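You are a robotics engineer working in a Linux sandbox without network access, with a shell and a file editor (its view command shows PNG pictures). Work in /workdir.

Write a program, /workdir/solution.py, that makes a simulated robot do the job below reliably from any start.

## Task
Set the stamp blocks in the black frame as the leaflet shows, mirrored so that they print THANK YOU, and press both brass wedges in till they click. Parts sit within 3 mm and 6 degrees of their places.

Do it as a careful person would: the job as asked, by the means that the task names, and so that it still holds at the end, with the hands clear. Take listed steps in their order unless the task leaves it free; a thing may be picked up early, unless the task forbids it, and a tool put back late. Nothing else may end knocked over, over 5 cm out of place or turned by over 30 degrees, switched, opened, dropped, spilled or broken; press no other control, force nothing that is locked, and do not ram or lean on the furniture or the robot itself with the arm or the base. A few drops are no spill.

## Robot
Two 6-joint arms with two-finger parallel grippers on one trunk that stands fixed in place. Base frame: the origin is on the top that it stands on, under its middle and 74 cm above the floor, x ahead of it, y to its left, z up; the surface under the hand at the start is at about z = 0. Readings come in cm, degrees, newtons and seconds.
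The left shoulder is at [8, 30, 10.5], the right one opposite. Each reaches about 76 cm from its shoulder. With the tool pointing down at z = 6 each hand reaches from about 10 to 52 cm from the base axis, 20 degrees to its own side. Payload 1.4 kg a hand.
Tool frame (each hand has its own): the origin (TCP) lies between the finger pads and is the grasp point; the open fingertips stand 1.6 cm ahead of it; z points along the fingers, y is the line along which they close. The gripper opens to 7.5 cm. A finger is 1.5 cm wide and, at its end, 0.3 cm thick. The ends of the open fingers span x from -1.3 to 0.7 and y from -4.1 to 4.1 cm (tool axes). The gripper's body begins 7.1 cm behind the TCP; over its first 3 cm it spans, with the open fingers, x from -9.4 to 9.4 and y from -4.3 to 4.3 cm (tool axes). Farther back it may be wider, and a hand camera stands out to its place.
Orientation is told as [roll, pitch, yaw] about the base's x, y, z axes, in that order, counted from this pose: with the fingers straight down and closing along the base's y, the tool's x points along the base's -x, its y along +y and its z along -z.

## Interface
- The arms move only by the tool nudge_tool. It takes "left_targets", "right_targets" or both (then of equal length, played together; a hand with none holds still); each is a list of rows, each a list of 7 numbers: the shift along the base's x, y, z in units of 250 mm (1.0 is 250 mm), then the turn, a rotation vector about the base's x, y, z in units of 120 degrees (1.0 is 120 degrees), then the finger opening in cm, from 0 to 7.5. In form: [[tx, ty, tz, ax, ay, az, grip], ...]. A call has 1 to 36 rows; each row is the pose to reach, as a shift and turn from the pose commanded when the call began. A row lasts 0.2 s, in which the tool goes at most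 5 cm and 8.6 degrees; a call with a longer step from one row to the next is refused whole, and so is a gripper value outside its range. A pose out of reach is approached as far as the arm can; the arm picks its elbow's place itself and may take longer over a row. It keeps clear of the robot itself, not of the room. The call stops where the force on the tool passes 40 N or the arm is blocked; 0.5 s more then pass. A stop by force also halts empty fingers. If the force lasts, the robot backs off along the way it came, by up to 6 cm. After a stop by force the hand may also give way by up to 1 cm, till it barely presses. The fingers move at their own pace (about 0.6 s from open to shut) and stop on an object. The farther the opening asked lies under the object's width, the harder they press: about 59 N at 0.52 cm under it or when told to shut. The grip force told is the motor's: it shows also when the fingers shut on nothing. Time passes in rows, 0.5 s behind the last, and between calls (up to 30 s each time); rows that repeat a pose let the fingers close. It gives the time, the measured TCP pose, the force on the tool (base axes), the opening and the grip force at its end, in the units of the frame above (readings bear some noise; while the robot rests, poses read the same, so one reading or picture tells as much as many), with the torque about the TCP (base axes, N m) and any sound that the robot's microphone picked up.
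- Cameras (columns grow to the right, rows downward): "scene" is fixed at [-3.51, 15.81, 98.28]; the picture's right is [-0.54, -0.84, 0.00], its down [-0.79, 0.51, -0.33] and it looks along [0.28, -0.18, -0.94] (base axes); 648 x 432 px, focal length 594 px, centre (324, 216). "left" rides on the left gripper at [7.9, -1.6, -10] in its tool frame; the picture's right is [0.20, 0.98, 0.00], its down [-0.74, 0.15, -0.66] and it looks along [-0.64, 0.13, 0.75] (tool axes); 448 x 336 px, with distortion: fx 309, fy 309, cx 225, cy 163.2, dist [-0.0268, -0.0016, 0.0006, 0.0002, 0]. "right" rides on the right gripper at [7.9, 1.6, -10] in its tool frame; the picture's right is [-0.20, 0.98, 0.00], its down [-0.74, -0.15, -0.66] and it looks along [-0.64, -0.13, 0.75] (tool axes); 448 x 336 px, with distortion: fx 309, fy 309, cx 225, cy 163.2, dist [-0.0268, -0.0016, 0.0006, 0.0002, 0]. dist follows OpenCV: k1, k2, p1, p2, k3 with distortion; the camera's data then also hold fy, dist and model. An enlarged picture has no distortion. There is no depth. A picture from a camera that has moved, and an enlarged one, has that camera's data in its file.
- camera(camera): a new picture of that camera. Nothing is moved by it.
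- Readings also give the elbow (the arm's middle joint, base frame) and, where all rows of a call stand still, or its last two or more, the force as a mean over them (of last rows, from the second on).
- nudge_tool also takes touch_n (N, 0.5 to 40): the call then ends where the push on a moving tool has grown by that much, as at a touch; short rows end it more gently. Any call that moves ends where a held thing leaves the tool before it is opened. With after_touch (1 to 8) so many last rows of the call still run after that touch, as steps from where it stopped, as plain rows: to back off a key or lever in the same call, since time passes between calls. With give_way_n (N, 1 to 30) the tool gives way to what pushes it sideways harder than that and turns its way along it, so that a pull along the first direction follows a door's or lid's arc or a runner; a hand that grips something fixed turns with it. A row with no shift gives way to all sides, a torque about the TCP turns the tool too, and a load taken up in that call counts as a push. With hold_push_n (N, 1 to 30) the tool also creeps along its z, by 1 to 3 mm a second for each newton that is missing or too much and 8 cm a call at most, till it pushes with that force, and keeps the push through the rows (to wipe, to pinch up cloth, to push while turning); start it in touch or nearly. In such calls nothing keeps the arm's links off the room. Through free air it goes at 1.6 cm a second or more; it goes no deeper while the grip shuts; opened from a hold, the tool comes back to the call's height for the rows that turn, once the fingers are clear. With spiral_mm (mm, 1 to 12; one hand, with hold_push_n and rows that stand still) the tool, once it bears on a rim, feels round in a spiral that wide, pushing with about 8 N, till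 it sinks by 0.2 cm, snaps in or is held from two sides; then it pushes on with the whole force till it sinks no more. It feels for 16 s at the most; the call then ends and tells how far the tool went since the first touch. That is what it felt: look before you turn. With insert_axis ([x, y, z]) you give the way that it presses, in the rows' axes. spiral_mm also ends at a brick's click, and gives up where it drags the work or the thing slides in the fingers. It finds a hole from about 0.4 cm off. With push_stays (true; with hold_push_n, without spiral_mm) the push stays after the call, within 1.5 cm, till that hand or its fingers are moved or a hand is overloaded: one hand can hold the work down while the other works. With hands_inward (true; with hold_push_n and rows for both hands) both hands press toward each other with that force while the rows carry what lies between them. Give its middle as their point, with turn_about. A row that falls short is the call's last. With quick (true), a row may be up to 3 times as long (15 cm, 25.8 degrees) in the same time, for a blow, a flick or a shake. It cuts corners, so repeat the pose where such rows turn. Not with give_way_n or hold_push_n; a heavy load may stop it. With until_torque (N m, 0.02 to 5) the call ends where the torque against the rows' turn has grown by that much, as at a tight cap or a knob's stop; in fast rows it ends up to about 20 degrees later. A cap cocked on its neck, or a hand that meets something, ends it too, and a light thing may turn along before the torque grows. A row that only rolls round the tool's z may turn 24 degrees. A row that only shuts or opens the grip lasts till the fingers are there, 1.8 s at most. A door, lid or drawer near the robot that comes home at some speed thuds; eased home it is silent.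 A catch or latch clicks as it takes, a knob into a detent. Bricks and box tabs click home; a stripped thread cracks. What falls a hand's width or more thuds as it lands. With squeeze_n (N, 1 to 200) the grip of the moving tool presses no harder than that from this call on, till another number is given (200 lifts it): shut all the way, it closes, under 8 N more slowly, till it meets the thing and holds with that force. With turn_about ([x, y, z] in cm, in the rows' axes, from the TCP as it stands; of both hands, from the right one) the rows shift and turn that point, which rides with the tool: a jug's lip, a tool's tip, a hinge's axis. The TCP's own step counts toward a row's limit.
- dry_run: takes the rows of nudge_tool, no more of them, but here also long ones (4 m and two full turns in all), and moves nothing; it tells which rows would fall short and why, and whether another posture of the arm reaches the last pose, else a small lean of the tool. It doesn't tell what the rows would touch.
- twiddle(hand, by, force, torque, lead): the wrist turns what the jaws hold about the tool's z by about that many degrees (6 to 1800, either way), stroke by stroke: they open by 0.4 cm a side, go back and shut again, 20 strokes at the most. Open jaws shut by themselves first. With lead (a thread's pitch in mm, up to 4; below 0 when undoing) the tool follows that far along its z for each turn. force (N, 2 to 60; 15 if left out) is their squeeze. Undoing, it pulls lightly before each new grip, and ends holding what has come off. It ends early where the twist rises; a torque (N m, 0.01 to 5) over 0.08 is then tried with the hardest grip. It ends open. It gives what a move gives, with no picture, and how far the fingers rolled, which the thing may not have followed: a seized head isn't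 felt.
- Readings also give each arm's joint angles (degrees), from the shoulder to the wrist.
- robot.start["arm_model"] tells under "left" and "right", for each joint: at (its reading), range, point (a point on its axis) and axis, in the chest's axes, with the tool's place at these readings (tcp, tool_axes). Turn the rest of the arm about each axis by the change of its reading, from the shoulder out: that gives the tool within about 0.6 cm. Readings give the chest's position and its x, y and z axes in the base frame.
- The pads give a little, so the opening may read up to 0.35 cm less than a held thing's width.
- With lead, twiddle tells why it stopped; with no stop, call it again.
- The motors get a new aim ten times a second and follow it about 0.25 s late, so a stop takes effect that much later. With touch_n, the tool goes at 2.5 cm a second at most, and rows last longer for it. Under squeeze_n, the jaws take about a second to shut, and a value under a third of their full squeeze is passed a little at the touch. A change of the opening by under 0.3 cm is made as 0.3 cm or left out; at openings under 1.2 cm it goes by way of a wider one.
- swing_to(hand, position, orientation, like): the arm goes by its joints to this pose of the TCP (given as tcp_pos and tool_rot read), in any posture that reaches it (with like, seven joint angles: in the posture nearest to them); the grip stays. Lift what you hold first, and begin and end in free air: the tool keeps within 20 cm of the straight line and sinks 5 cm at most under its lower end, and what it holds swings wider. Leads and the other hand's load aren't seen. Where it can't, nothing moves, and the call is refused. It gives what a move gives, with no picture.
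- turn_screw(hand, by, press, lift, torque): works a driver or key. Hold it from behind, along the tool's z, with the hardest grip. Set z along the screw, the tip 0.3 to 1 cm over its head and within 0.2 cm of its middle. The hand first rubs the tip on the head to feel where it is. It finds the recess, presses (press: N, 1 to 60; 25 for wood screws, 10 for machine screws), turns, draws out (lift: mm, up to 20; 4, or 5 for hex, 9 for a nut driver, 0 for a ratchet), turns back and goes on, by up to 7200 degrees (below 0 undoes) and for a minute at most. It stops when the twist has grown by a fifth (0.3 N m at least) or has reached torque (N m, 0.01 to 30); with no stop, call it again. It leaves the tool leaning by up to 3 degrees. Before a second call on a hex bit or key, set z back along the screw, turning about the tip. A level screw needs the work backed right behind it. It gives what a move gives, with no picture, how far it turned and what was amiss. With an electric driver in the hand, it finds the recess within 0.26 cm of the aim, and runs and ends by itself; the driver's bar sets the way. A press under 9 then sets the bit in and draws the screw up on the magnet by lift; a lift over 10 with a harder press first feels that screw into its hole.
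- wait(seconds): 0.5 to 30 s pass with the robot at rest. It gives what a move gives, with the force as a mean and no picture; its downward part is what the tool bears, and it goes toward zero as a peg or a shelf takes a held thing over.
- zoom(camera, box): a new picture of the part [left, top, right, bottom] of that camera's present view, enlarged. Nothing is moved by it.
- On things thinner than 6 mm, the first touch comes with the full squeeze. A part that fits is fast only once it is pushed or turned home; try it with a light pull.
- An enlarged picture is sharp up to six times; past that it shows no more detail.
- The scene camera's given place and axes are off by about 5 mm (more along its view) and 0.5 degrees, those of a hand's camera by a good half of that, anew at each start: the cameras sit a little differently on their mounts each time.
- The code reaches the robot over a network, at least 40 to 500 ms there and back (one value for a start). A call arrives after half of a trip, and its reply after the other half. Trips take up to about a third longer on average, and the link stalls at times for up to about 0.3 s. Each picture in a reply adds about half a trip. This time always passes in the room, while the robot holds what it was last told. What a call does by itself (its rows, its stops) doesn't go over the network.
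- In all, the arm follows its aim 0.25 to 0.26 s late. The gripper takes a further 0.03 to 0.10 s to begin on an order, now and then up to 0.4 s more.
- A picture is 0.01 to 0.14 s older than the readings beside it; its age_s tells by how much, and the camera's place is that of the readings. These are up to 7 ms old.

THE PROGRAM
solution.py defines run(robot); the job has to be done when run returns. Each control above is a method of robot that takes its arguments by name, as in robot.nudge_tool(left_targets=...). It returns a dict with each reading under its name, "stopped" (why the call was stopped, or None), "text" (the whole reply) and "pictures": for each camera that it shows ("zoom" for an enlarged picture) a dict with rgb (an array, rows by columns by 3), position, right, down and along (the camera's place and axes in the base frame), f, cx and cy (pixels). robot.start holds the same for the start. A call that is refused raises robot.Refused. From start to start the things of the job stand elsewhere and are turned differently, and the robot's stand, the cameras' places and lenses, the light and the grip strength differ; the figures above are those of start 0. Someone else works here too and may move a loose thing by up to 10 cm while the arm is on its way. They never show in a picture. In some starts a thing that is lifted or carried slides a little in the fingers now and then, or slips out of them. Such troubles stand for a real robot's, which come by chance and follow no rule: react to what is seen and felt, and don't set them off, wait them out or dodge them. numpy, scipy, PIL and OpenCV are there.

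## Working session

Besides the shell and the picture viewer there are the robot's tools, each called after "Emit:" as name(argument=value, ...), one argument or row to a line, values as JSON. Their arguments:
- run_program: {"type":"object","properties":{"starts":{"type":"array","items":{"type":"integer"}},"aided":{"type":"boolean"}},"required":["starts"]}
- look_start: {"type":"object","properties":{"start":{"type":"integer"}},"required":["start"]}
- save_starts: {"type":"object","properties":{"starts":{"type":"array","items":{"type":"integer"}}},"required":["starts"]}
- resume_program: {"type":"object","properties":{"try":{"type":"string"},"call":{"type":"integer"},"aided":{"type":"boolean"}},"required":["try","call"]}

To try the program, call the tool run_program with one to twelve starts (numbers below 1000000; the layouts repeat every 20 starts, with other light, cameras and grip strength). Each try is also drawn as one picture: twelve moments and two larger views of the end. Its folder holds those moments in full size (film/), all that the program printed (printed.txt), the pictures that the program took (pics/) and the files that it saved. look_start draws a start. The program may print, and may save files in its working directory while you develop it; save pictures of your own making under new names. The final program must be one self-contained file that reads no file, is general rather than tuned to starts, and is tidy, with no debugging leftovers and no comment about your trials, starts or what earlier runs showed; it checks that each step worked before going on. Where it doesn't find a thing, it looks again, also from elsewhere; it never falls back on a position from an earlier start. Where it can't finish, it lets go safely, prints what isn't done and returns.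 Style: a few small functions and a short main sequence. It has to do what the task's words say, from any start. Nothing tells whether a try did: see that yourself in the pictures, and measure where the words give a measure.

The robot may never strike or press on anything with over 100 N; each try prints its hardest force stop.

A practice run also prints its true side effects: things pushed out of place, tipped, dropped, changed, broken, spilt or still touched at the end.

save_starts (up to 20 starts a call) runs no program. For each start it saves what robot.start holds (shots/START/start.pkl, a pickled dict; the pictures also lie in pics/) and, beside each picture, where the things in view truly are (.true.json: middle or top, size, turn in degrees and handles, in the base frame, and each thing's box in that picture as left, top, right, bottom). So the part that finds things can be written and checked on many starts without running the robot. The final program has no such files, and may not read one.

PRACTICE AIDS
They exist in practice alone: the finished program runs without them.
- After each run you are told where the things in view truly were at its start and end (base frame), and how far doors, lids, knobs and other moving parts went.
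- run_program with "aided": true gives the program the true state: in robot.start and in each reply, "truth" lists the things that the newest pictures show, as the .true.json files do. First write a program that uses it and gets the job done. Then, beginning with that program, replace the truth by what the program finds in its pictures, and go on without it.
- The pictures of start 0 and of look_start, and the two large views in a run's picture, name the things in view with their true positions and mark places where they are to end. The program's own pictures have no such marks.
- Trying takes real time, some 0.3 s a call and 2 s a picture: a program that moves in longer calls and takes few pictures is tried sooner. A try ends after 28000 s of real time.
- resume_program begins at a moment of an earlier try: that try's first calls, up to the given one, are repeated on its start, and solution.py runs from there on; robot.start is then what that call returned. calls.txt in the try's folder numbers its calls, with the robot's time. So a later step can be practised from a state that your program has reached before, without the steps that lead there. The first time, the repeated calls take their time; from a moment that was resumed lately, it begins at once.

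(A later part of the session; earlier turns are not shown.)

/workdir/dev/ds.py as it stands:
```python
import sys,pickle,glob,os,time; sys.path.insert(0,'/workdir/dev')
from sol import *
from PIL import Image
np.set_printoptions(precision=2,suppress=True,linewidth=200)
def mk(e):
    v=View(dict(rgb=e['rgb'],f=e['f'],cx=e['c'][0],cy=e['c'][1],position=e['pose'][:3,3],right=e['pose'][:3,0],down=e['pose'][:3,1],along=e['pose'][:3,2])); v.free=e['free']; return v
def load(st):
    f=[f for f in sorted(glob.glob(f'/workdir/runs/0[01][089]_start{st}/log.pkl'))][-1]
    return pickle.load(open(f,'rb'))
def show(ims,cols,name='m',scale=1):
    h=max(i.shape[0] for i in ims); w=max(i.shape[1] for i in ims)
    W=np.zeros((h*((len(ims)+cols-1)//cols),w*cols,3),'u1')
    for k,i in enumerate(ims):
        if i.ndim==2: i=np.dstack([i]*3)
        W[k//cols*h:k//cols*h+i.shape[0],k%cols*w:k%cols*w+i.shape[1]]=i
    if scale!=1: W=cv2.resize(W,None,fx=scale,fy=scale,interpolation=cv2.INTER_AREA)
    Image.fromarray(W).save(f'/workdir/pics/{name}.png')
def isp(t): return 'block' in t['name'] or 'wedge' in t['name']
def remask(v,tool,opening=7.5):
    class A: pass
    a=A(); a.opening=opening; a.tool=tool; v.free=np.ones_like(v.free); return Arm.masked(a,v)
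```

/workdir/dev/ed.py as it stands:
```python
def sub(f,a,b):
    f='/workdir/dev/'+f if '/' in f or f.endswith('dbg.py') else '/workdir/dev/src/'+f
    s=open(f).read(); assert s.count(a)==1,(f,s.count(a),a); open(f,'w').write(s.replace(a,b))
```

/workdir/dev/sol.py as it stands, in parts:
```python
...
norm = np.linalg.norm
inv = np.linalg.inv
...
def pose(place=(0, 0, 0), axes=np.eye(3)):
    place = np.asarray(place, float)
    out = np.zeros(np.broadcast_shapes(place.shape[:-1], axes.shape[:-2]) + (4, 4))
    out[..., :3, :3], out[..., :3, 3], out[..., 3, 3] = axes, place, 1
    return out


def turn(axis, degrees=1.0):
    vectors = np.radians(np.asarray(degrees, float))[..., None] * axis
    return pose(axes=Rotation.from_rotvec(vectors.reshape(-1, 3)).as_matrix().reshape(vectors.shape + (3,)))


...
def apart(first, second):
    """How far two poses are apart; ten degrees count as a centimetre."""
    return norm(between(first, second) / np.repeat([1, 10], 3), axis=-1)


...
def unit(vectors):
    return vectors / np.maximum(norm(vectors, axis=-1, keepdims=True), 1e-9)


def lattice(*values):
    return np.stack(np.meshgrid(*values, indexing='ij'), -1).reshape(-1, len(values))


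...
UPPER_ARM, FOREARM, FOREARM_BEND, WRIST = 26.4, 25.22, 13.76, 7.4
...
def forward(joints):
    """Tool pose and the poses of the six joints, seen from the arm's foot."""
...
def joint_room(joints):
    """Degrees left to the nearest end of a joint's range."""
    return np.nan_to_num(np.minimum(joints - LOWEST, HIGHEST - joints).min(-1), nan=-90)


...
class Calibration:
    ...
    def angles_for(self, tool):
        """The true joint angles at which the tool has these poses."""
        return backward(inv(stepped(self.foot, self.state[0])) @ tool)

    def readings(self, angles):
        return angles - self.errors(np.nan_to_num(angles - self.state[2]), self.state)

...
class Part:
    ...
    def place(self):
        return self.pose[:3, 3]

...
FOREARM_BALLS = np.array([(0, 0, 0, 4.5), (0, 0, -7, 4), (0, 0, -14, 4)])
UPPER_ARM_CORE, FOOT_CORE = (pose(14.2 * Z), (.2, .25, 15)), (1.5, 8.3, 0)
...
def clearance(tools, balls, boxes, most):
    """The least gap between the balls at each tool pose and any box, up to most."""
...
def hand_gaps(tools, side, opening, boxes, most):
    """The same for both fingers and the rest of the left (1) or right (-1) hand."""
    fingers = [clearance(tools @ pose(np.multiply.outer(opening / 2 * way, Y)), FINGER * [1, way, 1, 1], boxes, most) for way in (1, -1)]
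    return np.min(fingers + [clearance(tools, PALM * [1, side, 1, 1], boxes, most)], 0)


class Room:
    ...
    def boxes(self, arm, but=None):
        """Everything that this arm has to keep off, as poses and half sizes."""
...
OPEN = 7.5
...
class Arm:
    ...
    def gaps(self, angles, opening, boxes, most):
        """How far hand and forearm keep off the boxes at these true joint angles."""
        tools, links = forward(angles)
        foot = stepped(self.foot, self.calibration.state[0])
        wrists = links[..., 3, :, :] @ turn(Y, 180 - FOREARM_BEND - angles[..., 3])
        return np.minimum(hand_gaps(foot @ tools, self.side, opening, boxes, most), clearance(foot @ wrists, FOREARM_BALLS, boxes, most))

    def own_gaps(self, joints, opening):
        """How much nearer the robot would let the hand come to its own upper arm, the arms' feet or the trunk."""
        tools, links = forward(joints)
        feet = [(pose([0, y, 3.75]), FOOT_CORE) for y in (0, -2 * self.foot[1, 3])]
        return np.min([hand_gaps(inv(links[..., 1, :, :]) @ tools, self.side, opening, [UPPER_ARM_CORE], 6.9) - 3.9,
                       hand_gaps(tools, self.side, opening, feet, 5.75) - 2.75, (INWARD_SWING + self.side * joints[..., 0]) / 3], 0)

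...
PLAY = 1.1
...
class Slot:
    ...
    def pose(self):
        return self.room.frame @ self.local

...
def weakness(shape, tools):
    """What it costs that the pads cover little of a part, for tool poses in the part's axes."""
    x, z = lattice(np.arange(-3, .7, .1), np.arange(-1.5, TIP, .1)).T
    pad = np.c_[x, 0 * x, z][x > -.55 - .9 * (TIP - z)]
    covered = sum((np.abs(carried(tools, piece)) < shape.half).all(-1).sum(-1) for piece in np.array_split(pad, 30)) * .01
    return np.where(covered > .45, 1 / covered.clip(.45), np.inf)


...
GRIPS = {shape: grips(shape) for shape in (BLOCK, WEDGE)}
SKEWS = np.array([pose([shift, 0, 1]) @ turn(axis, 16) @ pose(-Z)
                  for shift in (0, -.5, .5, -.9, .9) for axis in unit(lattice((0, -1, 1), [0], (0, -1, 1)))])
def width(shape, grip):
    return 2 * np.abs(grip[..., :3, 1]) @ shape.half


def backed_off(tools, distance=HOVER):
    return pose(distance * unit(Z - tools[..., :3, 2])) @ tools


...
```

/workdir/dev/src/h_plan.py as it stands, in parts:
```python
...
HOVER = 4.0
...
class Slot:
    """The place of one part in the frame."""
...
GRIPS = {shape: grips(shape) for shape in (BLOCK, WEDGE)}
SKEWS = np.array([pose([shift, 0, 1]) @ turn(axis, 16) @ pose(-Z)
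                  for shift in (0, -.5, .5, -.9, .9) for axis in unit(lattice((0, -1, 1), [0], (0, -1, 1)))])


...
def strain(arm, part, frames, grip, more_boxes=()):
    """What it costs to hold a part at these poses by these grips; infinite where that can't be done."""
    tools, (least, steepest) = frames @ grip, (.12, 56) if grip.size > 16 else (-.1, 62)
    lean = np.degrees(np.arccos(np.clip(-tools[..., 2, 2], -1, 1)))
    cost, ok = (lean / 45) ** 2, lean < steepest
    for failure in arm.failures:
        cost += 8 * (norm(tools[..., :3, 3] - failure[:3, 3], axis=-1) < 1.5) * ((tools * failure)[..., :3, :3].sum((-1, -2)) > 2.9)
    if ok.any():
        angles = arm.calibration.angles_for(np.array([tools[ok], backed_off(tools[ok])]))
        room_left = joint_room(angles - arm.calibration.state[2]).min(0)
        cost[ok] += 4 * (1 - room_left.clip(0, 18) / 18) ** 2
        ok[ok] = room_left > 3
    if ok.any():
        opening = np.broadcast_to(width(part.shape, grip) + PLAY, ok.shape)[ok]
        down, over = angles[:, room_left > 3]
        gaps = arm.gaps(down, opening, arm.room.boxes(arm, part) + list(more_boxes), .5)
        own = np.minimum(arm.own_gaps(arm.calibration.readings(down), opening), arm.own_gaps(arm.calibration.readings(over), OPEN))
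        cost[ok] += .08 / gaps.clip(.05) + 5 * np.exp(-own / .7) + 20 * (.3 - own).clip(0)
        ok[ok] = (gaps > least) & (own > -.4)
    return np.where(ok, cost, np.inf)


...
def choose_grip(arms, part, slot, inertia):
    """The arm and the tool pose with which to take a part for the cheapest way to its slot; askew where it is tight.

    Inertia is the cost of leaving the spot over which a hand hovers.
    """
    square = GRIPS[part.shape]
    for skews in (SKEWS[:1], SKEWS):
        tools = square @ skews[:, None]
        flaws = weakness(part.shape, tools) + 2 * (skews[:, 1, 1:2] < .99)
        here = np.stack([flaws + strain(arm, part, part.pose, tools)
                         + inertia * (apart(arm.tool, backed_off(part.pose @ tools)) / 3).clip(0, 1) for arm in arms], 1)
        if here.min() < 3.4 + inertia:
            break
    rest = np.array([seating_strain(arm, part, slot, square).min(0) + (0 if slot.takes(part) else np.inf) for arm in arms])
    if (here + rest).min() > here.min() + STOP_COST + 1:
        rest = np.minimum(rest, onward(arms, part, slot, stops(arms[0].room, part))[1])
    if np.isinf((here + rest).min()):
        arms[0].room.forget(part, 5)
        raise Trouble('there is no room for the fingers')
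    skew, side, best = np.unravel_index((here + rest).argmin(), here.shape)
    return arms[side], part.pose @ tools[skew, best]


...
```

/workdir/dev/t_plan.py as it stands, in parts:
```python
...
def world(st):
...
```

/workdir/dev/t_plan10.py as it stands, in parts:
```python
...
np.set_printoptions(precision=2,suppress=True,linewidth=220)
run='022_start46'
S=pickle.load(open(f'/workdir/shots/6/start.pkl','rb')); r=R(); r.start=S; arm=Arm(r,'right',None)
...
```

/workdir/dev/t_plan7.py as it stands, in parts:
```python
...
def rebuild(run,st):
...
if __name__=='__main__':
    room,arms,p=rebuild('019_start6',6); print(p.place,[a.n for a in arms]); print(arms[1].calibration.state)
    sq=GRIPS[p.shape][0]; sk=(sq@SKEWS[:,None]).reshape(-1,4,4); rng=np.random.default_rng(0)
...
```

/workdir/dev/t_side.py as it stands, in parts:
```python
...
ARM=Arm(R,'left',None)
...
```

```bash
cd /workdir/dev; export OMP_NUM_THREADS=1 OPENBLAS_NUM_THREADS=1; cat > t_side2.py <<'E'
from t_side import *
def data2():
    out=[]
    for st in (6,26,46):
        for name,side,qs,t in pickle.load(open(f'../runs/023_start{st}/dry.pkl','rb')):
            m=np.ones(6) if name=='left' else np.array([-1,1,1,1,-1,-1])
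            if 'REFUSED' in t: continue
            short=[]
            if 'every row' not in t:
                g=re.search(r'short: row ([^(]*)\((.*?);',t); short=[int(x) for x in re.findall(r'\d+',g.group(1))]
                if 'body' not in g.group(2): continue
            out.append(((name=='left')==(side==1),(qs*m),np.isin(np.arange(1,36),short)))
    return out
def terms(Q,op=3.2):
    tools,links=forward(Q); a=ARM
    return np.array([hand_gaps(inv(links[...,1,:,:])@tools,1,op,[UPPER_ARM_CORE],6.9)-3.9,
      hand_gaps(tools,1,op,[(pose([0,0,3.75]),FOOT_CORE)],5.75)-2.75,hand_gaps(tools,1,op,[(pose([0,-60,3.75]),FOOT_CORE)],5.75)-2.75,(81+Q[...,0])/3])
if __name__=='__main__':
    out=data2()
    for own in (True,False):
        D=[o for o in out if o[0]==own]; Q=np.array([o[1][12:] for o in D]); B=np.array([o[2][12:] for o in D]); G=terms(Q)
        print('own' if own else 'across',len(D))
        for k,n in enumerate(('upper','foot','other foot','swing')):
            rest=np.delete(G,k,0).min(0)>.5
            print(' ',n,' '.join('[%.1f] %d %.2f'%(lo,s.sum(),B[s].mean()) for lo,hi in zip((-9,-2,-1,-.6,-.3,0,.3,.6,1),(-2,-1,-.6,-.3,0,.3,.6,1,9)) for s in [rest&(G[k]>lo)&(G[k]<=hi)] if s.any()))
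        s=(G[:3].min(0)>.5)&(G[3]<1)
        T,L=forward(Q); W=L[...,4,:3,3]; E=L[...,3,:3,3]
        if own:
            # wrist centre x vs y map of refusals
            for y in np.arange(-16,-32,-2):
                print('   y %3d'%y,' '.join(('%4.2f(%3d)'%(B[u].mean(),u.sum()) if u.any() else '    -    ') for x in np.arange(-6,6,1) for u in [s&(np.abs(E[...,1]-y)<1)&(np.abs(E[...,0]-x)<.5)]))
        else:
            print(' '.join('%d: %.2f(%d)'%(j,B[u].mean(),u.sum()) for j in range(-90,-72) for u in [(G[:3].min(0)>.5)&(np.abs(Q[...,0]-j)<.5)] if u.any()))
E
python3 t_side2.py; cat t_dry9.py | head -50
```

```text
own 2113
  upper [-9.0] 857 1.00 [-2.0] 461 0.98 [-1.0] 192 0.80 [-0.6] 160 0.60 [-0.3] 173 0.40 [0.0] 193 0.17 [0.3] 213 0.02 [0.6] 293 0.00 [1.0] 6700 0.00
  foot [-9.0] 948 1.00 [-2.0] 1927 1.00 [-1.0] 1135 0.98 [-0.6] 909 0.66 [-0.3] 905 0.28 [0.0] 935 0.09 [0.3] 853 0.01 [0.6] 1144 0.00 [1.0] 5633 0.00
  other foot [1.0] 7057 0.00
  swing [-9.0] 3238 0.50 [-2.0] 652 0.12 [-1.0] 237 0.03 [-0.6] 216 0.00 [-0.3] 144 0.05 [0.0] 177 0.08 [0.3] 173 0.02 [0.6] 282 0.03 [1.0] 4883 0.00
   y -16 0.20( 15) 0.00( 21) 0.00( 18) 0.04( 27) 0.00( 56) 0.00( 38) 0.03( 39) 0.00( 42) 0.00( 44) 0.00( 21)     -         -    
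   y -18 0.19( 16) 0.04( 26) 0.00( 12) 0.00( 25) 0.00( 51) 0.04( 25) 0.00( 15) 0.00( 48) 0.00( 40) 0.00( 36) 0.00(  5)     -    
   y -20 0.86( 36) 0.54( 41) 0.32( 22) 0.00( 15) 0.00( 43) 0.00( 25) 0.00( 30) 0.00( 66) 0.00( 43) 0.00( 47) 0.04( 25)     -    
   y -22 1.00( 45) 1.00( 62) 0.94( 16) 0.62( 45) 0.10( 51) 0.00( 38) 0.00( 60) 0.00( 52) 0.00( 74) 0.00( 77) 0.00( 68) 0.00(  9)
   y -24 1.00( 45) 1.00( 51) 1.00( 34) 0.97( 38) 0.06( 50) 0.00( 43) 0.00( 61) 0.00( 60) 0.00( 72) 0.00( 73) 0.00( 68) 0.00( 33)
   y -26 1.00( 37) 1.00( 40) 1.00( 64) 1.00( 32) 0.18( 65) 0.23( 47) 0.04( 72) 0.00( 44) 0.00( 61) 0.00( 62) 0.00( 53) 0.11( 36)
   y -28 1.00( 20) 1.00( 32) 1.00( 59) 1.00( 26) 0.48( 50) 0.62( 45) 0.30( 73) 0.00( 42) 0.15( 80) 0.00( 57) 0.00( 67) 0.09( 43)
   y -30 1.00( 10) 1.00( 12) 1.00( 39) 1.00( 55) 0.93( 30) 0.63( 60) 0.53( 78) 0.29( 55) 0.43( 56) 0.11( 35) 0.00( 58) 0.14( 42)
across 959
  upper [1.0] 2942 0.01
  foot [1.0] 2942 0.01
  other foot [-9.0] 459 1.00 [-2.0] 717 1.00 [-1.0] 426 0.91 [-0.6] 320 0.45 [-0.3] 327 0.10 [0.0] 332 0.01 [0.3] 327 0.00 [0.6] 459 0.00 [1.0] 2385 0.01
  swing [-9.0] 2961 0.46 [-2.0] 933 0.31 [-1.0] 285 0.15 [-0.6] 230 0.12 [-0.3] 243 0.14 [0.0] 197 0.02 [0.3] 241 0.02 [0.6] 292 0.05 [1.0] 2556 0.00
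-90: 0.38(346) -89: 0.23(290) -88: 0.21(211) -87: 0.29(238) -86: 0.33(326) -85: 0.31(337) -84: 0.23(229) -83: 0.15(252) -82: 0.15(263) -81: 0.06(254) -80: 0.02(225) -79: 0.05(270) -78: 0.04(254) -77: 0.00(334) -76: 0.00(319) -75: 0.00(338) -74: 0.00(267) -73: 0.00(271)
from ds import *
from scipy.optimize import least_squares
np.set_printoptions(precision=2,suppress=True,linewidth=220)
Bq,Bo,Oq,Oo=pickle.load(open('dry3.pkl','rb'))
def prep(q):
    T,K=forward(q); return T,inv(K[:,1])@T
PB,PO=prep(Bq),prep(Oq)
def gaps(x,P,op):
    return np.array([hand_gaps(P[0],1,op,[(pose(x[0]*Z),np.abs(x[1:4]))],30)-x[4],hand_gaps(P[1],1,op,[(pose([x[5],0,x[6]+15]),(abs(x[7]),abs(x[8]),15))],30)-x[9]])
x0=np.array([4,2.5,9.3,.3,1.5,0,0,.3,.3,4.])
def res(x): return np.r_[gaps(x,PB,Bo[:,1]).min(0),gaps(x,PO,Oo[:,1]).min(0).clip(None,-.5)+.5,(x-x0)*.3]
x=least_squares(res,x0,loss='soft_l1',f_scale=.3,max_nfev=40).x; print(x)
g=gaps(x,PB,Bo[:,1])
for i in (0,1): print((g.argmin(0)==i).sum(),np.percentile(g.min(0)[g.argmin(0)==i],[1,5,25,50,75,95,99]))
ok,bad=pickle.load(open('dry.pkl','rb'))
print(np.percentile(gaps(x,prep(ok),7.5).min(0),[0,.1,1,5]))
class R: start=pickle.load(open('/workdir/shots/0/start.pkl','rb'))
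gb=gaps(x,prep(bad),7.5).min(0); print(len(bad),(gb<.5).sum()); print(np.c_[bad,gb][(gb>.5)&(bad[:,0]>-81)])
```

```bash
cd /workdir/dev; export OMP_NUM_THREADS=1 OPENBLAS_NUM_THREADS=1; cat > t_side3.py <<'E'
from t_side2 import *
from scipy.optimize import minimize
out=data2(); Q=np.concatenate([o[1] for o in out]); B=np.concatenate([o[2] for o in out]); G=terms(Q)
s=(G[:3].min(0)>.4)&(G[3]<4); Q,B=Q[s],B[s]; print(len(Q),B.mean())
T,L=forward(Q); Wr=L[...,3,:,:]@turn(Y,180-FOREARM_BEND-Q[...,3])
def parts(x):
    box=[(pose([x[0],-30,0]),(abs(x[1]),abs(x[2]),90))]
    return np.array([hand_gaps(T,1,3.2,box,9),clearance(Wr,FOREARM_BALLS,box,9)])
g=parts([-6,3.8,5])
for k in (0,1):
    rest=g[1-k]>2
    print(k,' '.join('[%.1f] %d %.2f'%(lo,u.sum(),B[u].mean()) for lo in np.arange(-5,5,.5) for u in [rest&(g[k]>lo)&(g[k]<=lo+.5)] if u.any()))
m=g.min(0); print(' '.join('[%.1f] %d %.2f'%(lo,u.sum(),B[u].mean()) for lo in np.arange(-5,9,.5) for u in [(m>lo)&(m<=lo+.5)] if u.any()))
for i in np.flatnonzero(B&(m>1.5))[::12][:40]: print(Q[i].round(),g[:,i],'tcp',T[i,:3,3].round(),'wrist',L[i,3,:3,3].round(),L[i,4,:3,3].round(),'elbow',L[i,2,:3,3].round())
E
python3 t_side3.py
```

```text
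20493 0.24242424242424243
0 [-4.5] 1 1.00 [-4.0] 5 0.80 [-3.5] 15 0.60 [-3.0] 31 0.19 [-2.5] 58 0.34 [-2.0] 73 0.29 [-1.5] 116 0.12 [-1.0] 138 0.03 [-0.5] 218 0.03 [0.0] 306 0.01 [0.5] 396 0.06 [1.0] 444 0.03 [1.5] 536 0.02 [2.0] 598 0.02 [2.5] 727 0.01 [3.0] 719 0.01 [3.5] 750 0.02 [4.0] 656 0.01 [4.5] 645 0.02
1 [-5.0] 25 0.20 [-4.5] 26 0.12 [-4.0] 40 0.17 [-3.5] 19 0.05 [-3.0] 36 0.00 [-2.5] 28 0.00 [-2.0] 70 0.00 [-1.5] 66 0.00 [-1.0] 64 0.02 [-0.5] 127 0.02 [0.0] 115 0.10 [0.5] 191 0.08 [1.0] 286 0.05 [1.5] 329 0.04 [2.0] 373 0.05 [2.5] 427 0.02 [3.0] 434 0.01 [3.5] 665 0.00 [4.0] 676 0.00 [4.5] 772 0.00
[-5.0] 539 0.75 [-4.5] 584 0.59 [-4.0] 686 0.60 [-3.5] 539 0.71 [-3.0] 652 0.55 [-2.5] 712 0.46 [-2.0] 881 0.33 [-1.5] 806 0.23 [-1.0] 798 0.19 [-0.5] 948 0.15 [0.0] 984 0.12 [0.5] 959 0.08 [1.0] 955 0.05 [1.5] 942 0.03 [2.0] 868 0.03 [2.5] 967 0.01 [3.0] 789 0.00 [3.5] 949 0.01 [4.0] 786 0.00 [4.5] 735 0.01 [5.0] 592 0.02 [5.5] 610 0.00 [6.0] 397 0.00 [6.5] 310 0.00 [7.0] 163 0.00 [7.5] 132 0.00 [8.0] 118 0.00 [8.5] 114 0.00
[-80. -27. 148.  52. -20. -57.] [2.28 7.52] tcp [  0. -15.   2.] wrist [  2. -14.  26.] [  3. -15.  19.] elbow [-2. 10. 34.]
[-116.  -20.  150.   48.   27.  -29.] [1.98 6.39] tcp [  3. -16.   3.] wrist [ -7. -14.  24.] [ -7. -14.  17.] elbow [ 3.  6. 35.]
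[-122.   -1.  138.   60.   21.  -38.] [2.08 1.75] tcp [  0. -15.   3.] wrist [-12. -19.  23.] [-11. -17.  16.] elbow [-1. -1. 37.]
[-111.  -37.  155.   46.   28.   52.] [3.2 9. ] tcp [ -1. -15.   2.] wrist [ -4. -10.  25.] [ -4. -12.  18.] elbow [ 5. 13. 32.]
[-94. -27. 148.  52.   0. -47.] [2.01 6.39] tcp [  2. -14.   2.] wrist [ -1. -14.  27.] [ -1. -15.  19.] elbow [ 1. 10. 34.]
[-110.  -18.  145.   57.    8.  -75.] [4.14 4.46] tcp [  1. -16.   3.] wrist [ -6. -16.  26.] [ -6. -16.  18.] elbow [ 2.  6. 36.]
[-117.   -2.  143.   68.   48.  100.] [2.88 1.6 ] tcp [  3. -15.   2.] wrist [-10. -19.  22.] [ -8. -16.  15.] elbow [-0. -1. 37.]
[ -84.  -32.  150.   57.  -16. -100.] [5.7  8.52] tcp [  1. -16.   2.] wrist [  1. -12.  27.] [  1. -13.  19.] elbow [-1. 12. 33.]
[-125.    7.  136.   62.   21.  -50.] [2.93 1.73] tcp [  0. -16.   2.] wrist [-14. -21.  21.] [-12. -18.  14.] elbow [-3. -4. 37.]
```

```bash
cd /workdir/dev; export OMP_NUM_THREADS=1 OPENBLAS_NUM_THREADS=1; cat > t_mc.py <<'E'
from t_plan import *
import json,sys
np.set_printoptions(precision=2,suppress=True,linewidth=220)
def skews(angles,shifts): return np.array([pose([s,0,1])@turn(ax,a)@pose(-Z) for a in angles for s in shifts for ax in unit(lattice((0,-1,1),[0],(0,-1,1)))])
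def own2(arm,j,op,fold):
    tools,links=forward(j); feet=[(pose([0,y,3.75]),FOOT_CORE) for y in (0,-2*arm.foot[1,3])]
    return np.min([hand_gaps(inv(links[...,1,:,:])@tools,arm.side,op,[UPPER_ARM_CORE],6.9)-3.9,hand_gaps(tools,arm.side,op,feet,5.75)-2.75,(81+fold*(j[...,2]-125).clip(0)+arm.side*j[...,0])/3],0)
def evaluate(arm,p,G,hover=4,fold=0,tight=0):
    T=p.pose@G; wk=weakness(p.shape,G); ok=(-T[:,2,2]>np.cos(np.radians(56)))&np.isfinite(wk); T,G,wk=T[ok],G[ok],wk[ok]
    A=arm.calibration.angles_for(np.array([backed_off(T,d) for d in (0,hover/2,hover)])); ok=joint_room(A-arm.calibration.state[2]).min(0)>3
    T,G,wk,A=T[ok],G[ok],wk[ok],A[:,ok]
    if not ok.any(): return -9,None
    op=width(p.shape,G)+PLAY; boxes=arm.room.boxes(arm,p)
    if tight: boxes=[b for b in boxes if tuple(b[1]) not in ((6,8.5,20),(20,11,50))]+[(pose([6,-30*arm.side,0]),(5,6,20)),(pose([18,-38*arm.side,0]),(20,11,50))]
    ok=arm.gaps(A[0],op,boxes,.5)>.12
    if not ok.any(): return -9,None
    T,G,wk,A,op=T[ok],G[ok],wk[ok],A[:,ok],op[ok]; Rd=arm.calibration.readings(A)
    own=np.minimum(own2(arm,Rd,op,fold).min(0),own2(arm,Rd[2],OPEN,fold)); i=own.argmax()
    return own[i],Rd[0,i].round()
def one(a):
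    st,seed=a
    room,arms=world(st); rng=np.random.default_rng(seed); D=load(st)
    room.parts_true=None
    p=min(room.parts,key=lambda p:min(norm(p.place[:2]-[6,30*s]) for s in (1,-1)))
    shift=D['W'][:3,3]+D['W'][:3,:3]@p.place-p.place
    stand=rng.normal(size=6)*[1.2,.3,.3,.3,.4,.5]+[0,0,-.2,0,-.8,0]
    for arm in arms:
        arm.calibration.state[0]=stand+np.r_[shift[:2],0,0,0,0]; arm.calibration.state[2]=rng.normal(size=6)*[.7,.4,.6,2.5,2.5,3.5]
    sq=GRIPS[p.shape]; out=[]
    S1=(sq@SKEWS[:,None]).reshape(-1,4,4); S2=(sq@skews([30],(0,-.5,.5,-.9,.9))[:,None]).reshape(-1,4,4)
    for arm in sorted(arms,key=lambda a:-a.side*p.place[1]):
        out.append([evaluate(arm,p,S1)[0],evaluate(arm,p,S1,fold=1)[0],evaluate(arm,p,S1,tight=1)[0],evaluate(arm,p,S1,hover=2.5)[0],evaluate(arm,p,S2)[0],evaluate(arm,p,S2,2.5,1,1)[0]])
    return np.array(out)
if __name__=='__main__':
    for st in map(int,sys.argv[1:]):
        O=np.array(Pool(2).map(one,[(st,s) for s in range(40)]))
        print('layout',st,'cols: now fold tight hover2.5 skew30 all')
        for k in (0,1): print(' arm',k); print(np.percentile(O[:,k],[2,10,25,50],axis=0))
        print(' best'); print(np.percentile(O.max(1),[2,10,25,50],axis=0))
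E
time python3 t_mc.py 6
```

```text
layout 6 cols: now fold tight hover2.5 skew30 all
 arm 0
[[-0.12 -0.12 -0.12 -0.18 -0.16 -0.23]
 [ 0.22  0.22  0.22  0.23  0.11  0.07]
 [ 1.17  1.17  1.17  1.18  1.09  1.03]
 [ 1.96  1.96  1.96  1.96  1.77  1.77]]
 arm 1
[[-0.62 -0.62 -0.45 -0.62 -0.62 -0.62]
 [-0.39 -0.39 -0.01 -0.39 -0.35 -0.35]
 [ 0.15  0.15  0.58  0.15  0.15  0.15]
 [ 0.86  0.86  1.31  0.86  0.86  0.86]]
 best
[[ 0.08  0.08  0.1   0.05 -0.12 -0.12]
 [ 0.47  0.47  0.59  0.42  0.56  0.56]
 [ 1.21  1.21  1.44  1.21  1.27  1.27]
 [ 2.13  2.13  2.16  2.13  1.81  1.81]]
real	4m49.504s
user	9m26.359s
sys	0m4.739s
```

```bash
cd /workdir/dev; export OMP_NUM_THREADS=1 OPENBLAS_NUM_THREADS=1; cat > t_mc2.py <<'E'
from t_mc import *
from t_plan7 import rebuild
for run in ('019_start6','022_start46','017_start6'):
    try: room,arms,p=rebuild(run,6)
    except Exception as e: print(run,repr(e)); continue
    print(run,p.place,[a.n for a in arms])
    sq=GRIPS[p.shape]
    S1=(sq@SKEWS[:,None]).reshape(-1,4,4); S2=(sq@skews([30],(0,-.5,.5,-.9,.9))[:,None]).reshape(-1,4,4)
    for arm in arms[::-1]:
        print(arm.name,arm.calibration.state[0],arm.calibration.state[2])
        for k in (evaluate(arm,p,sq),evaluate(arm,p,S1),evaluate(arm,p,S1,fold=1),evaluate(arm,p,S1,tight=1),evaluate(arm,p,S1,hover=2.5),evaluate(arm,p,S2),evaluate(arm,p,S2,2.5,1,1)): print('   %.2f'%k[0],k[1])
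E
time python3 t_mc2.py
```

```text
019_start6 [  8.37 -18.61   1.  ] [67, 33]
right [-1.42 -0.71 -0.14 -0.16 -0.17 -0.44] [-0.41 -0.87 -1.05 -2.99  1.48 -3.28]
   -0.93 [ 38.  13. 132.  71.  16. -21.]
   0.39 [ 55.   0. 134.  67.   1. -30.]
   0.39 [ 55.   0. 134.  67.   1. -30.]
   0.39 [ 55.   0. 134.  67.   1. -30.]
   0.28 [ 55.   0. 134.  67.   1. -30.]
   0.93 [ 63.   7. 130.  71.  -5. -28.]
   0.87 [ 63.   7. 130.  71.  -5. -28.]
left [ 0.51 -0.41 -0.26  0.29 -1.16  0.75] [ 0.47  0.32  0.28  0.77 -1.85 -1.67]
   -9.00 None
   -0.57 [-83.  19. 118. -10. -16.   2.]
   -0.57 [-83.  19. 118. -10. -16.   2.]
   -0.57 [-83.  19. 118. -10. -16.   2.]
   -0.57 [-83.  19. 118. -10. -16.   2.]
   -0.18 [-77.  27. 101.  12. -33.  -3.]
   -0.18 [-77.  27. 101.  12. -33.  -3.]
022_start46 [  8.23 -17.67   1.  ] [56, 7]
right [-0.78  0.89  0.57 -0.76 -1.05 -1.26] [-0.85  0.01 -0.45 -1.44  1.51 -0.85]
   -0.87 [ 39.  13. 135.  68.  16. -23.]
   -0.05 [ 56.  -1. 137.  64.   2. -32.]
   -0.05 [ 56.  -1. 137.  64.   2. -32.]
   -0.05 [ 56.  -1. 137.  64.   2. -32.]
   -0.01 [ 56.  -1. 137.  64.   2. -32.]
   0.59 [ 64.   5. 132.  67.  -4. -30.]
   0.61 [ 64.   5. 132.  67.  -4. -30.]
left [ 0.52  0.58 -0.13  0.11 -1.29  0.67] [ 0.42  0.58  0.23  0.8  -1.81 -2.15]
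   -9.00 None
   -0.52 [-83.  19. 118. -10. -16.   3.]
   -0.52 [-83.  19. 118. -10. -16.   3.]
   -0.52 [-83.  19. 118. -10. -16.   3.]
   -0.52 [-83.  19. 118. -10. -16.   3.]
   -0.22 [-77.  28. 101.  12. -33.  -3.]
   -0.22 [-77.  28. 101.  12. -33.  -3.]
017_start6 [  8.34 -18.59   1.  ] [56, 59]
right [-1.33 -0.81 -0.02 -0.57 -0.38 -0.45] [-0.55 -1.23 -1.14 -2.36  2.08 -3.07]
   -0.78 [ 38.  14. 133.  70.  16. -21.]
   0.41 [ 55.   0. 135.  66.   1. -30.]
   0.41 [ 55.   0. 135.  66.   1. -30.]
   0.41 [ 55.   0. 135.  66.   1. -30.]
   0.36 [ 55.   0. 135.  66.   1. -30.]
   0.98 [ 63.   7. 130.  70.  -5. -28.]
   0.99 [ 63.   7. 130.  70.  -5. -28.]
left [ 0.5  -0.38 -0.31  0.15 -1.21  0.66] [ 0.45  0.61  0.04  0.93 -1.79 -1.6 ]
   -9.00 None
   -0.48 [-82.  19. 118. -10. -16.   2.]
   -0.48 [-82.  19. 118. -10. -16.   2.]
   -0.48 [-82.  19. 118. -10. -16.   2.]
   -0.48 [-82.  19. 118. -10. -16.   2.]
   -0.09 [-77.  27. 101.  12. -33.  -3.]
   -0.09 [-77.  27. 101.  12. -33.  -3.]
real	0m39.079s
user	0m37.770s
sys	0m0.291s
```

```bash
cd /workdir/dev; export OMP_NUM_THREADS=1 OPENBLAS_NUM_THREADS=1; python3 - <<'E'
from ed import sub
sub('h_plan.py','''SKEWS = np.array([pose([shift, 0, 1]) @ turn(axis, 16) @ pose(-Z)
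                  for shift in (0, -.5, .5, -.9, .9) for axis in unit(lattice((0, -1, 1), [0], (0, -1, 1)))])
''','''SKEWS = [pose()[None]] + [np.array([pose([shift, 0, 1]) @ turn(axis, angle) @ pose(-Z) for shift in (0, -.5, .5, -.9, .9)
                                    for axis in unit(lattice((0, -1, 1), [0], (0, -1, 1)))]) for angle in (16, 30)]
''')
sub('h_plan.py','''        angles = arm.calibration.angles_for(np.array([tools[ok], backed_off(tools[ok])]))
''','''        angles = arm.calibration.angles_for(np.array([backed_off(tools[ok], up) for up in (0, HOVER / 2, HOVER)]))
''')
sub('h_plan.py','''        down, over = angles[:, room_left > 3]
        gaps = arm.gaps(down, opening, arm.room.boxes(arm, part) + list(more_boxes), .5)
        own = np.minimum(arm.own_gaps(arm.calibration.readings(down), opening), arm.own_gaps(arm.calibration.readings(over), OPEN))
''','''        angles = angles[:, room_left > 3]
        gaps = arm.gaps(angles[0], opening, arm.room.boxes(arm, part) + list(more_boxes), .5)
        own = np.min([arm.own_gaps(*stage) for stage in zip(arm.calibration.readings(angles), (opening, opening, OPEN))], 0)
''')
sub('h_plan.py','''    for skews in (SKEWS[:1], SKEWS):
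        tools = square @ skews[:, None]
        flaws = weakness(part.shape, tools) + 2 * (skews[:, 1, 1:2] < .99)
        here = np.stack([flaws + strain(arm, part, part.pose, tools)
                         + inertia * (apart(arm.tool, backed_off(part.pose @ tools)) / 3).clip(0, 1) for arm in arms], 1)
        if here.min() < 3.4 + inertia:
            break
''','''    tools, here = np.zeros((0, *square.shape)), np.zeros((0, len(arms), len(square)))
    for skews in SKEWS:
        more = square @ skews[:, None]
        flaws = weakness(part.shape, more) + 6 * np.arccos(skews[:, 1, 1:2])
        costs = [flaws + strain(arm, part, part.pose, more) + inertia * (apart(arm.tool, backed_off(part.pose @ more)) / 3).clip(0, 1)
                 for arm in arms]
        tools, here = np.r_[tools, more], np.r_[here, np.stack(costs, 1)]
        if here.min() < 3.4 + inertia:
            break
''')
E
cd ..; python3 dev/build.py; cd dev; cat > t_plan8.py <<'E'
from t_plan import *
from t_plan7 import rebuild
for run in ('019_start6','022_start46'):
  room,arms,p=rebuild(run,6); room.find_leaflet=None
  slot=Slot(room,1,0); p.evidence[:2,8]=3
  for k in range(4):
    t0=time.time()
    arm,tool=choose_grip(arms,p,slot,.6); g=inv(p.pose)@tool; q=arm.calibration.readings(arm.calibration.angles_for(np.array([backed_off(tool,d) for d in (0,1,2,3,4)])))
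    print(arm.name,q[0].round(),'own',arm.own_gaps(q,width(p.shape,g)+PLAY),arm.own_gaps(q[-1:],OPEN),'weak',weakness(p.shape,g[None]),'w',width(p.shape,g).round(2),'y',g[:3,1],'z',tool[:3,2],strain(arm,p,p.pose,g[None]),'%.1f s'%(time.time()-t0))
    arm.failures.append(tool)
import resource; print('peak MB',resource.getrusage(resource.RUSAGE_SELF).ru_maxrss/1e3)
E
python3 t_plan8.py
```

```text
right [ 73.  -2. 134.  69. -14. -41.] own [0.94 0.92 0.79 0.92 1.29] [2.16] weak [1.28] w 2.94 y [-0.87 -0.35  0.35] z [ 0.11 -0.34 -0.93] [2.99] 8.2 s
right [ 77. -28. 149.  57. -15. -34.] own [0.57 0.44 0.36 0.29 0.29] [0.78] weak [0.79] w 2.8 y [-0.87 -0.13  0.48] z [ 0.26  0.03 -0.97] [3.33] 8.0 s
right [ 55.   0. 134.  67.   1. -30.] own [0.42 0.28 0.39 0.78 1.37] [2.28] weak [1.92] w 2.39 y [-0.96 -0.14  0.24] z [-0.21 -0.22 -0.95] [3.77] 7.7 s
right [ 73.  -2. 134.  69. -14. -41.] own [0.94 0.92 0.79 0.92 1.29] [2.16] weak [1.28] w 2.94 y [-0.87 -0.35  0.35] z [ 0.11 -0.34 -0.93] [10.99] 7.7 s
right [ 63. -22. 146.  57.  -0. -23.] own [0.43 0.35 0.28 0.23 0.4 ] [1.55] weak [1.23] w 2.59 y [-0.87  0.    0.5 ] z [-0. -0. -1.] [3.8] 8.2 s
right [ 64.   5. 132.  67.  -4. -30.] own [0.79 0.64 0.59 0.84 1.32] [2.32] weak [1.92] w 2.92 y [-0.87 -0.25  0.43] z [-0.13 -0.37 -0.92] [3.25] 8.1 s
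right [ 80.  -3. 136.  62.  -5. -10.] own [0.11 0.2  0.18 0.16 0.14] [0.14] weak [2.17] w 3.11 y [-0.48 -0.13  0.87] z [ 0.03 -0.26 -0.97] [8.43] 8.0 s
right [ 63. -22. 146.  57.  -0. -23.] own [0.43 0.35 0.28 0.23 0.4 ] [1.55] weak [1.23] w 2.59 y [-0.87  0.    0.5 ] z [-0. -0. -1.] [11.8] 8.4 s
peak MB 370.656
```

```bash
cd /workdir/dev; export OMP_NUM_THREADS=1 OPENBLAS_NUM_THREADS=1; python3 - <<'E'
from ed import sub
sub('h_plan.py','''        own = np.min([arm.own_gaps(*stage) for stage in zip(arm.calibration.readings(angles), (opening, opening, OPEN))], 0)
''','''        own = np.min([arm.own_gaps(arm.calibration.readings(stage), wide) for stage, wide in zip(angles, (opening, opening, OPEN))], 0)
''')
E
cd ..; python3 dev/build.py; cd dev; python3 t_plan8.py | tail -3; cat t_p5.py; time python3 t_p5.py
```

```text
right [ 80.  -3. 136.  62.  -5. -10.] own [0.11 0.2  0.18 0.16 0.14] [0.14] weak [2.17] w 3.11 y [-0.48 -0.13  0.87] z [ 0.03 -0.26 -0.97] [8.43] 8.1 s
right [ 63. -22. 146.  57.  -0. -23.] own [0.43 0.35 0.28 0.23 0.4 ] [1.55] weak [1.23] w 2.59 y [-0.87  0.    0.5 ] z [-0. -0. -1.] [11.8] 7.9 s
peak MB 318.472
from t_plan import *
if __name__=='__main__':
    for st,o in zip((2,6,10,11),Pool(2).map(one,(2,6,10,11))): print(st,' | '.join(x[0]+' %.0fs'%x[2] for x in o[0]))
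2 K l0>0 0s | N l15>15 l0>0 2s | A l-0>0 0s | H l-20>-20 l-36>54 l0>0 22s | T l-0>0 0s | wedge !!the part cannot be set down[13.38 29.83  0.97] 12s | flower r15>15 0s | U l-0>0 0s | Y r30>30 0s | wedge l27>0 r-36>54 13s
6 K r15>15 0s | N l0>0 l0>0 2s | A l0>0 0s | H l-0>0 l0>0 2s | T r-40>-40 l0>0 2s | wedge l-15>-15 r-36>54 16s | U l0>0 0s | O r30>30 0s | Y r30>30 0s | heart r-36>54 l0>0 10s | wedge l0>0 r-36>54 16s
10 K l15>15 0s | N r-0>0 l0>0 2s | A r15>15 l0>0 2s | H l0>0 0s | T l0>0 r30>30 2s | wedge l-26>30 r-36>54 r30>30 19s | flower r-36>54 l0>0 10s | U r30>30 0s | O r0>0 l0>0 2s | heart l0>0 0s | wedge l-0>0 r-36>54 15s
11 K r0>0 0s | N r0>0 r30>30 2s | A r30>30 0s | H r30>30 0s | T l0>0 l-36>54 r30>30 17s | wedge l-26>0 r-36>54 13s | flower r-0>0 0s | U r30>30 0s | O r-18>-18 r-40>50 r30>30 22s | Y r-36>-36 r30>30 2s | heart r-15>-15 1s | wedge r-0>0 r-36>54 10s
real	2m3.686s
user	3m37.310s
sys	0m8.893s
```

```bash
cd /workdir; for s in 35 36 37 39 203; do echo "== $s"; cat runs/022_start$s/printed.txt; grep -n -B9 -A3 "TROUBLE" runs/022_start$s/dbg.txt | cut -c1-190 | head -60; done
```

```text
== 35
T: the part does not sit in its slot
137- 196   370      at [ 0.51  0.23  2.89  7.67 -0.26  0.13] F [0.4 0.5 0.7] 8 
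138- 197   371      at [ 0.47  0.22  1.56  7.9   0.11 -0.28] F [0.6 0.1 0.5] 3 
139- 198   376     at [ 0.62 -0.01 -0.06 -0.06 -0.61  0.11] F [ 0.1 -1.4  1.5] 22 
140- 199   378     at [-0.46  0.02  0.13 -0.1   0.99  0.59] F [ 1.4 -0.5 -0.5] 6 
141- 200   379     at [-0.44 -0.01  0.13 -0.24  0.87  0.21] F [ 2.  -0.6 -0.9] 2 
142- 201   380     tip [-0.32  0.02  0.61] F [0.3 0.5 0.3] 1 
143- 203   382    check False T TRUE err [ 0.04 -0.26  0.  ] yaw -90/-90.0 tilt 0/0
144- 206   388    check False T TRUE err [ 0.04 -0.26  0.  ] yaw -90/-90.0 tilt 0/0
145- 207   388    measure known m 0.50 sh 1.00 [33.39 -8.16  2.8 ] err [-0.13  0.51  1.93] yaw -78/-90.0 tilt 100/0
146: 207   388    TROUBLE in advance the part does not sit in its slot
147- 207   388    examine T [33.39 -8.16  2.8 ] up[0. 0. 1.] ev[7.66 1.68 0.   0.  ]
148- 207   388    examine T [33.39 -8.16  2.8 ] up[0. 0. 1.] ev[7.66 1.68 0.   0.  ]
149- 207   388    take T [33.39 -8.16  2.8 ] up[0. 0. 1.] ev[7.66 1.68 0.   0.  ]
== 36
K: the part has slid in the fingers
51-  99   158     measure known m 1.51 sh 1.00 None? [17.96 -5.89  0.8 ] up[1. 0. 0.] ev[ 0.47  0.06 -2.59 -2.6 ] err [-0.04 -0.01  0.  ] yaw -29/-157.0 tilt 90/90
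52- 100   158     measure known m 3.40 sh 1.00 K [25.09 -2.18  1.8 ] up[ 0. -0.  1.] ev[ 8.89 -1.56  0.    0.  ] err [-0.05  0.01  0.  ] yaw -150/-150.0 tilt 0/0
53- 100   158     grip left lean 0 pad [-0.  -0.   0.6] axis 1 [-67.  27.  92.  62.  -1. -83.]
54- 106   166     reach 4 [ 0.16 -0.22  0.31 -0.54 -0.2   0.29]
55- 108   169    taken left opening 1.9
56- 108   169    place slot
57- 108   169    insert left lean -0
58- 110   173     frame sup 3.90 sh 0.61 [ 0.01  0.04 -0.06] err [0.01 0.04 0.  ] yaw -90/-90.0 tilt 0/0
59- 111   173     see_load True change [-0.08  0.12 -0.13 -0.3   0.99  0.11] err [0.   0.05 0.19] yaw -90/-90.0 tilt 1/0
60: 111   173     TROUBLE in insert the part has slid in the fingers
61- 111   173    place (array([41.35, 21.67,  1.8 ]), array([0., 0., 1.]), 'lean 1')
62- 111   173    put_down
63- 114   178     see_load True change [-0.02  0.01  0.03 -0.14  0.33  0.04] err [-0.01  0.05  0.13] yaw -90/-90.0 tilt 0/1
== 37
A: the part has slid in the fingers
65- 113   197     grip right lean 30 pad [0.48 0.   0.88] axis 1 [ 21.  23.  99.  62. -29. -93.]
66- 117   208     measure known m 3.02 sh 1.00 A [ 42.21 -22.89   1.8 ] up[ 0. -0.  1.] ev[4.75 2.64 0.   0.  ] err [ 0.06 -0.04  0.  ] yaw 110/109.0 tilt 0/0
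67- 117   208     grip right lean 30 pad [0.48 0.   0.88] axis 1 [ 21.  22.  99.  61. -29. -92.]
68- 124   217     reach 4 [ 0.14  0.01  0.33 -0.04 -0.55 -0.18]
69- 126   220    taken right opening 1.93
70- 126   220    place slot
71- 126   220    insert right lean 30
72- 129   230     frame sup 3.21 sh 0.47 [-0.01 -0.07  0.01] err [-0.01 -0.05  0.  ] yaw -90/-90.0 tilt 0/0
73- 130   230     see_load False change [0. 0. 0. 0. 0. 0.] err [ 0.04 -0.07 -0.1 ] yaw -90/-90.0 tilt 0/1
74: 130   230     TROUBLE in insert the part has slid in the fingers
75- 130   230    place (array([31.25, 10.75,  1.8 ]), array([0., 0., 1.]), 'lean 30')
76- 130   230    put_down
77- 133   234     see_load True change [-0.11  0.03 -0.    0.07 -0.24 -0.  ] err [0.06 0.07 0.04] yaw -120/-120.0 tilt 0/1
== 39
K: the part is not where it was
wedge: something holds the hand up
33-  73   138   measure new m 0.10 sh 1.00 [49.78 18.65  1.4 ] err [11.29  1.14 -0.9 ] yaw -4/-75.0 tilt 90/0
34-  74   138   measure new m 0.42 sh 0.57 [49.89 -5.31  1.4 ] err [15.71 -0.63 -0.6 ] yaw 72/89.0 tilt 0/0
35-  79   151   measure new m 0.35 sh 1.00 [48.55 17.12  1.4 ] err [13.01 -0.77 -1.1 ] yaw -145/-75.0 tilt 90/0
36-  80   151   measure new m 0.74 sh 0.86 None? [53.35  8.18  1.2 ] up[-0.  0. -1.] ev[ 0.    0.   -1.38 -1.38] err [16.65 -1.32 -0.6 ] yaw 162/-165.0 tilt 0/0
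37-  80   151  ==== advance K cpu 28
38-  80   151    examine K [34.62 13.86  1.8 ] up[-0. -0.  1.] ev[3.68 0.32 0.   0.  ]
39-  80   151    take K [34.62 13.86  1.8 ] up[-0. -0.  1.] ev[3.68 0.32 0.   0.  ]
40-  80   151     grip left lean 15 pad [-0.34 -0.    0.88] axis 1 [-29.  14. 108.  48. -12. -48.]
41-  84   169     measure known m -2.79 sh 1.00 [34.62 13.86  1.8 ] err [-1.35  4.04  0.  ] yaw 16/-165.0 tilt 0/0
42:  84   169     TROUBLE in take the part is not where it was
43-  84   169    survey
44-  87   175     measure known m 3.20 sh 0.93 wedge [28.3  22.41  1.25] up[ 1. -0. -0.] ev[4.7  4.06 3.93 3.08] err [ 0.    0.01 -0.05] yaw -106/143.0 tilt 90/90
45-  88   175     measure new m 3.10 sh 1.00 K [31.6  18.04  1.8 ] up[-0. -0.  1.] ev[2.85 0.3  0.   0.  ] err [-0.    0.04  0.  ] yaw 65/-115.0 tilt 0/0
--
173- 243   533    place (array([27.5 , 11.5 ,  1.25]), array([1., 0., 0.]), 'lean 0')
174- 243   533    put_down
175- 246   543     see_load True change [-0.06  0.11 -0.1   0.01  0.6   0.14] err [ 0.03 -0.04 -0.01] yaw 23/-25.0 tilt 91/90
176- 252   554     measure known m 2.97 sh 1.00 wedge [27.5  11.54  1.25] up[ 1.  0. -0.] ev[7.37 6.36 6.73 3.47] err [ 0.   -0.06 -0.05] yaw 90/102.0 tilt 90/90
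177- 252   554    examine wedge [27.5  11.54  1.25] up[ 1.  0. -0.] ev[7.37 6.36 6.73 3.47]
178- 252   554    take wedge [27.5  11.54  1.25] up[ 1.  0. -0.] ev[7.37 6.36 6.73 3.47]
179- 252   554     grip left lean -36 pad [0.33 0.   0.35] axis 1 [-13.  21. 119.  53. -34.  69.]
180- 255   563     measure known m 2.59 sh 1.00 wedge [27.48 11.53  1.25] up[ 1. -0. -0.] ev[8.52 7.58 7.45 4.14] err [-0.02 -0.07 -0.05] yaw 30/102.0 tilt 90/90
181- 255   563     grip left lean -36 pad [0.33 0.   0.35] axis 1 [-13.  22. 118.  54. -34.  68.]
182: 261   578      TROUBLE in reach something holds the hand up
183- 261   578    examine wedge [27.48 11.53  1.25] up[ 1. -0. -0.] ev[8.52 7.58 7.45 4.14]
184- 261   578    take wedge [27.48 11.53  1.25] up[ 1. -0. -0.] ev[8.52 7.58 7.45 4.14]
185- 261   578     grip left lean 0 pad [0.33 0.   0.  ] axis 1 [-49.  12. 115.  54.  -1. -72.]
== 203
A: the frame is not where it was
A: the part does not sit in its slot
wedge: the part did not go into the channel
O: the frame is not where it was
92- 141   258    taken left opening 1.9
93- 141   258    place slot
94- 141   258    SHIFTED
95- 141   258    insert left lean 0
96- 143   260      survey
97- 154   285       measure new m -0.16 sh 0.82 [26.1   6.37  1.4 ] err [ 0.18 -1.46  0.3 ] yaw -26/-90.0 tilt 90/0
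98- 159   294       measure new m -0.41 sh 1.00 [ 6.38 32.63  1.4 ] err [-11.61  -2.05  -7.8 ] yaw 93/-102.0 tilt 90/25
99- 160   294       measure new m -0.26 sh 1.00 [ 6.57 30.64  1.4 ] err [-11.41  -2.22  -7.8 ] yaw -18/-102.0 tilt 90/25
100- 161   294       measure new m -0.35 sh 1.00 [ 6.51 27.47  1.4 ] err [-8.35 10.18 -0.4 ] yaw 107/99.0 tilt 90/90
101: 178   343      TROUBLE in measure_frame the frame is not where it was
102- 178   343    place slot
103- 178   343    insert left lean 0
104- 181   355     frame sup 1.64 sh 0.50 [ 0.   -0.02 -0.15] err [0.   0.73 0.  ] yaw -90/-90.0 tilt 0/0
--
106- 183   360      at [0.41 0.19 2.88 7.56 0.51 0.01] F [1.2 1.3 0.7] 8 
107- 184   361      at [0.42 0.28 1.62 8.35 0.19 0.04] F [1.8 0.8 0.4] 3 
108- 185   366     at [ 0.39 -0.02  0.03 -0.21  0.1  -0.1 ] F [-4.2 -3.1 -1.5] 22 
109- 186   368     at [ 0.17 -0.05  0.1   0.09 -0.35 -0.38] F [5.5 0.  0.3] 4 
110- 187   369     at [ 0.47 -0.01  0.04  0.05 -0.95 -0.64] F [-0.9 -0.5 -1.6] 3 
111- 188   371     tip [0.69 0.05 0.15] F [0.3 0.4 0.4] 1 
112- 190   373    check False A TRUE err [-0.04  0.75  0.  ] yaw -90/-90.0 tilt 0/0
113- 193   378    check False A TRUE err [-0.04  0.75  0.  ] yaw -90/-90.0 tilt 0/0
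114- 194   378    measure known m 1.37 sh 0.50 A [26.16  6.63  2.8 ] up[ 0. -0.  1.] ev[4.01 1.5  0.   0.  ] err [-0.04  0.43 -0.  ] yaw -90/-90.0 tilt 0/0
115: 194   378    TROUBLE in advance the part does not sit in its slot
116- 194   378    examine A [26.16  6.63  2.8 ] up[ 0. -0.  1.] ev[4.01 1.5  0.   0.  ]
117- 194   378    examine A [26.16  6.63  2.8 ] up[ 0. -0.  1.] ev[4.01 1.5  0.   0.  ]
118- 194   378    take A [26.16  6.63  2.8 ] up[ 0. -0.  1.] ev[4.01 1.5  0.   0.  ]
--
193- 290   584     reach 2 [ 0.02  0.09  0.04  0.35 -0.26  0.16]
194- 292   587    taken left opening 1.87
195- 292   587    place slot
196- 292   587    insert left lean -0
197- 295   598     frame sup 0.87 sh 0.39 [0.   0.02 0.17] err [0.01 0.04 0.  ] yaw -90/-90.0 tilt 0/0
198- 296   598     see_load True change [ 0.06 -0.08 -0.   -0.09  1.48  0.01] err [-0.06  0.01  0.04] yaw -90/-91.0 tilt 2/1
199- 297   602      at [0.42 0.24 2.86 7.7  0.38 0.07] F [0.9 0.1 0. ] 9 
200- 298   604      at [ 0.51  0.34  1.76  8.49  0.05 -0.  ] F [2.1 0.3 0. ] 3 
201- 299   609     at [-0.28 -0.47  1.03 -0.5   0.67  0.47] F [-1.5 -2.3  5.9] 25 
202: 299   609     TROUBLE in insert the part did not go into the channel
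203- 299   609    place (array([34.5 , 11.5 ,  1.75]), array([0., 0., 1.]), 'lean 1')
204- 299   609    put_down
205- 304   616     measure new m -1.00 sh 0.08 [ 23.66 -12.79   1.4 ] err [ 0.04 -0.1   0.  ] yaw 100/106.0 tilt 0/0
--
281- 395   796     grip left lean -0 pad [ 0.  -0.   0.6] axis 1 [-59.  31.  85.  64.  -1.  69.]
282- 398   802     reach 1 [-0.06  0.08 -0.05 -0.09 -0.03 -0.03]
283- 400   805    taken left opening 1.9
284- 400   805    place slot
285- 400   805    SHIFTED
286- 400   805    insert left lean -0
287- 402   812      survey
288- 407   820       measure new m -2.08 sh 1.00 [22.19  0.17  1.4 ] err [-4.86 -0.49  0.88] yaw 90/-89.0 tilt 90/0
289- 412   829       measure new m -0.34 sh 0.93 [26.12  3.69  1.4 ] err [-0.08 -0.48  1.92] yaw 86/-90.0 tilt 39/0
290: 433   883      TROUBLE in measure_frame the frame is not where it was
291- 433   883    place slot
292- 433   883    insert left lean -0
293- 436   896     frame sup 2.01 sh 0.43 [-0.04  0.04 -0.04] err [-0.04 -0.06  0.  ] yaw -90/-90.0 tilt 0/0
```

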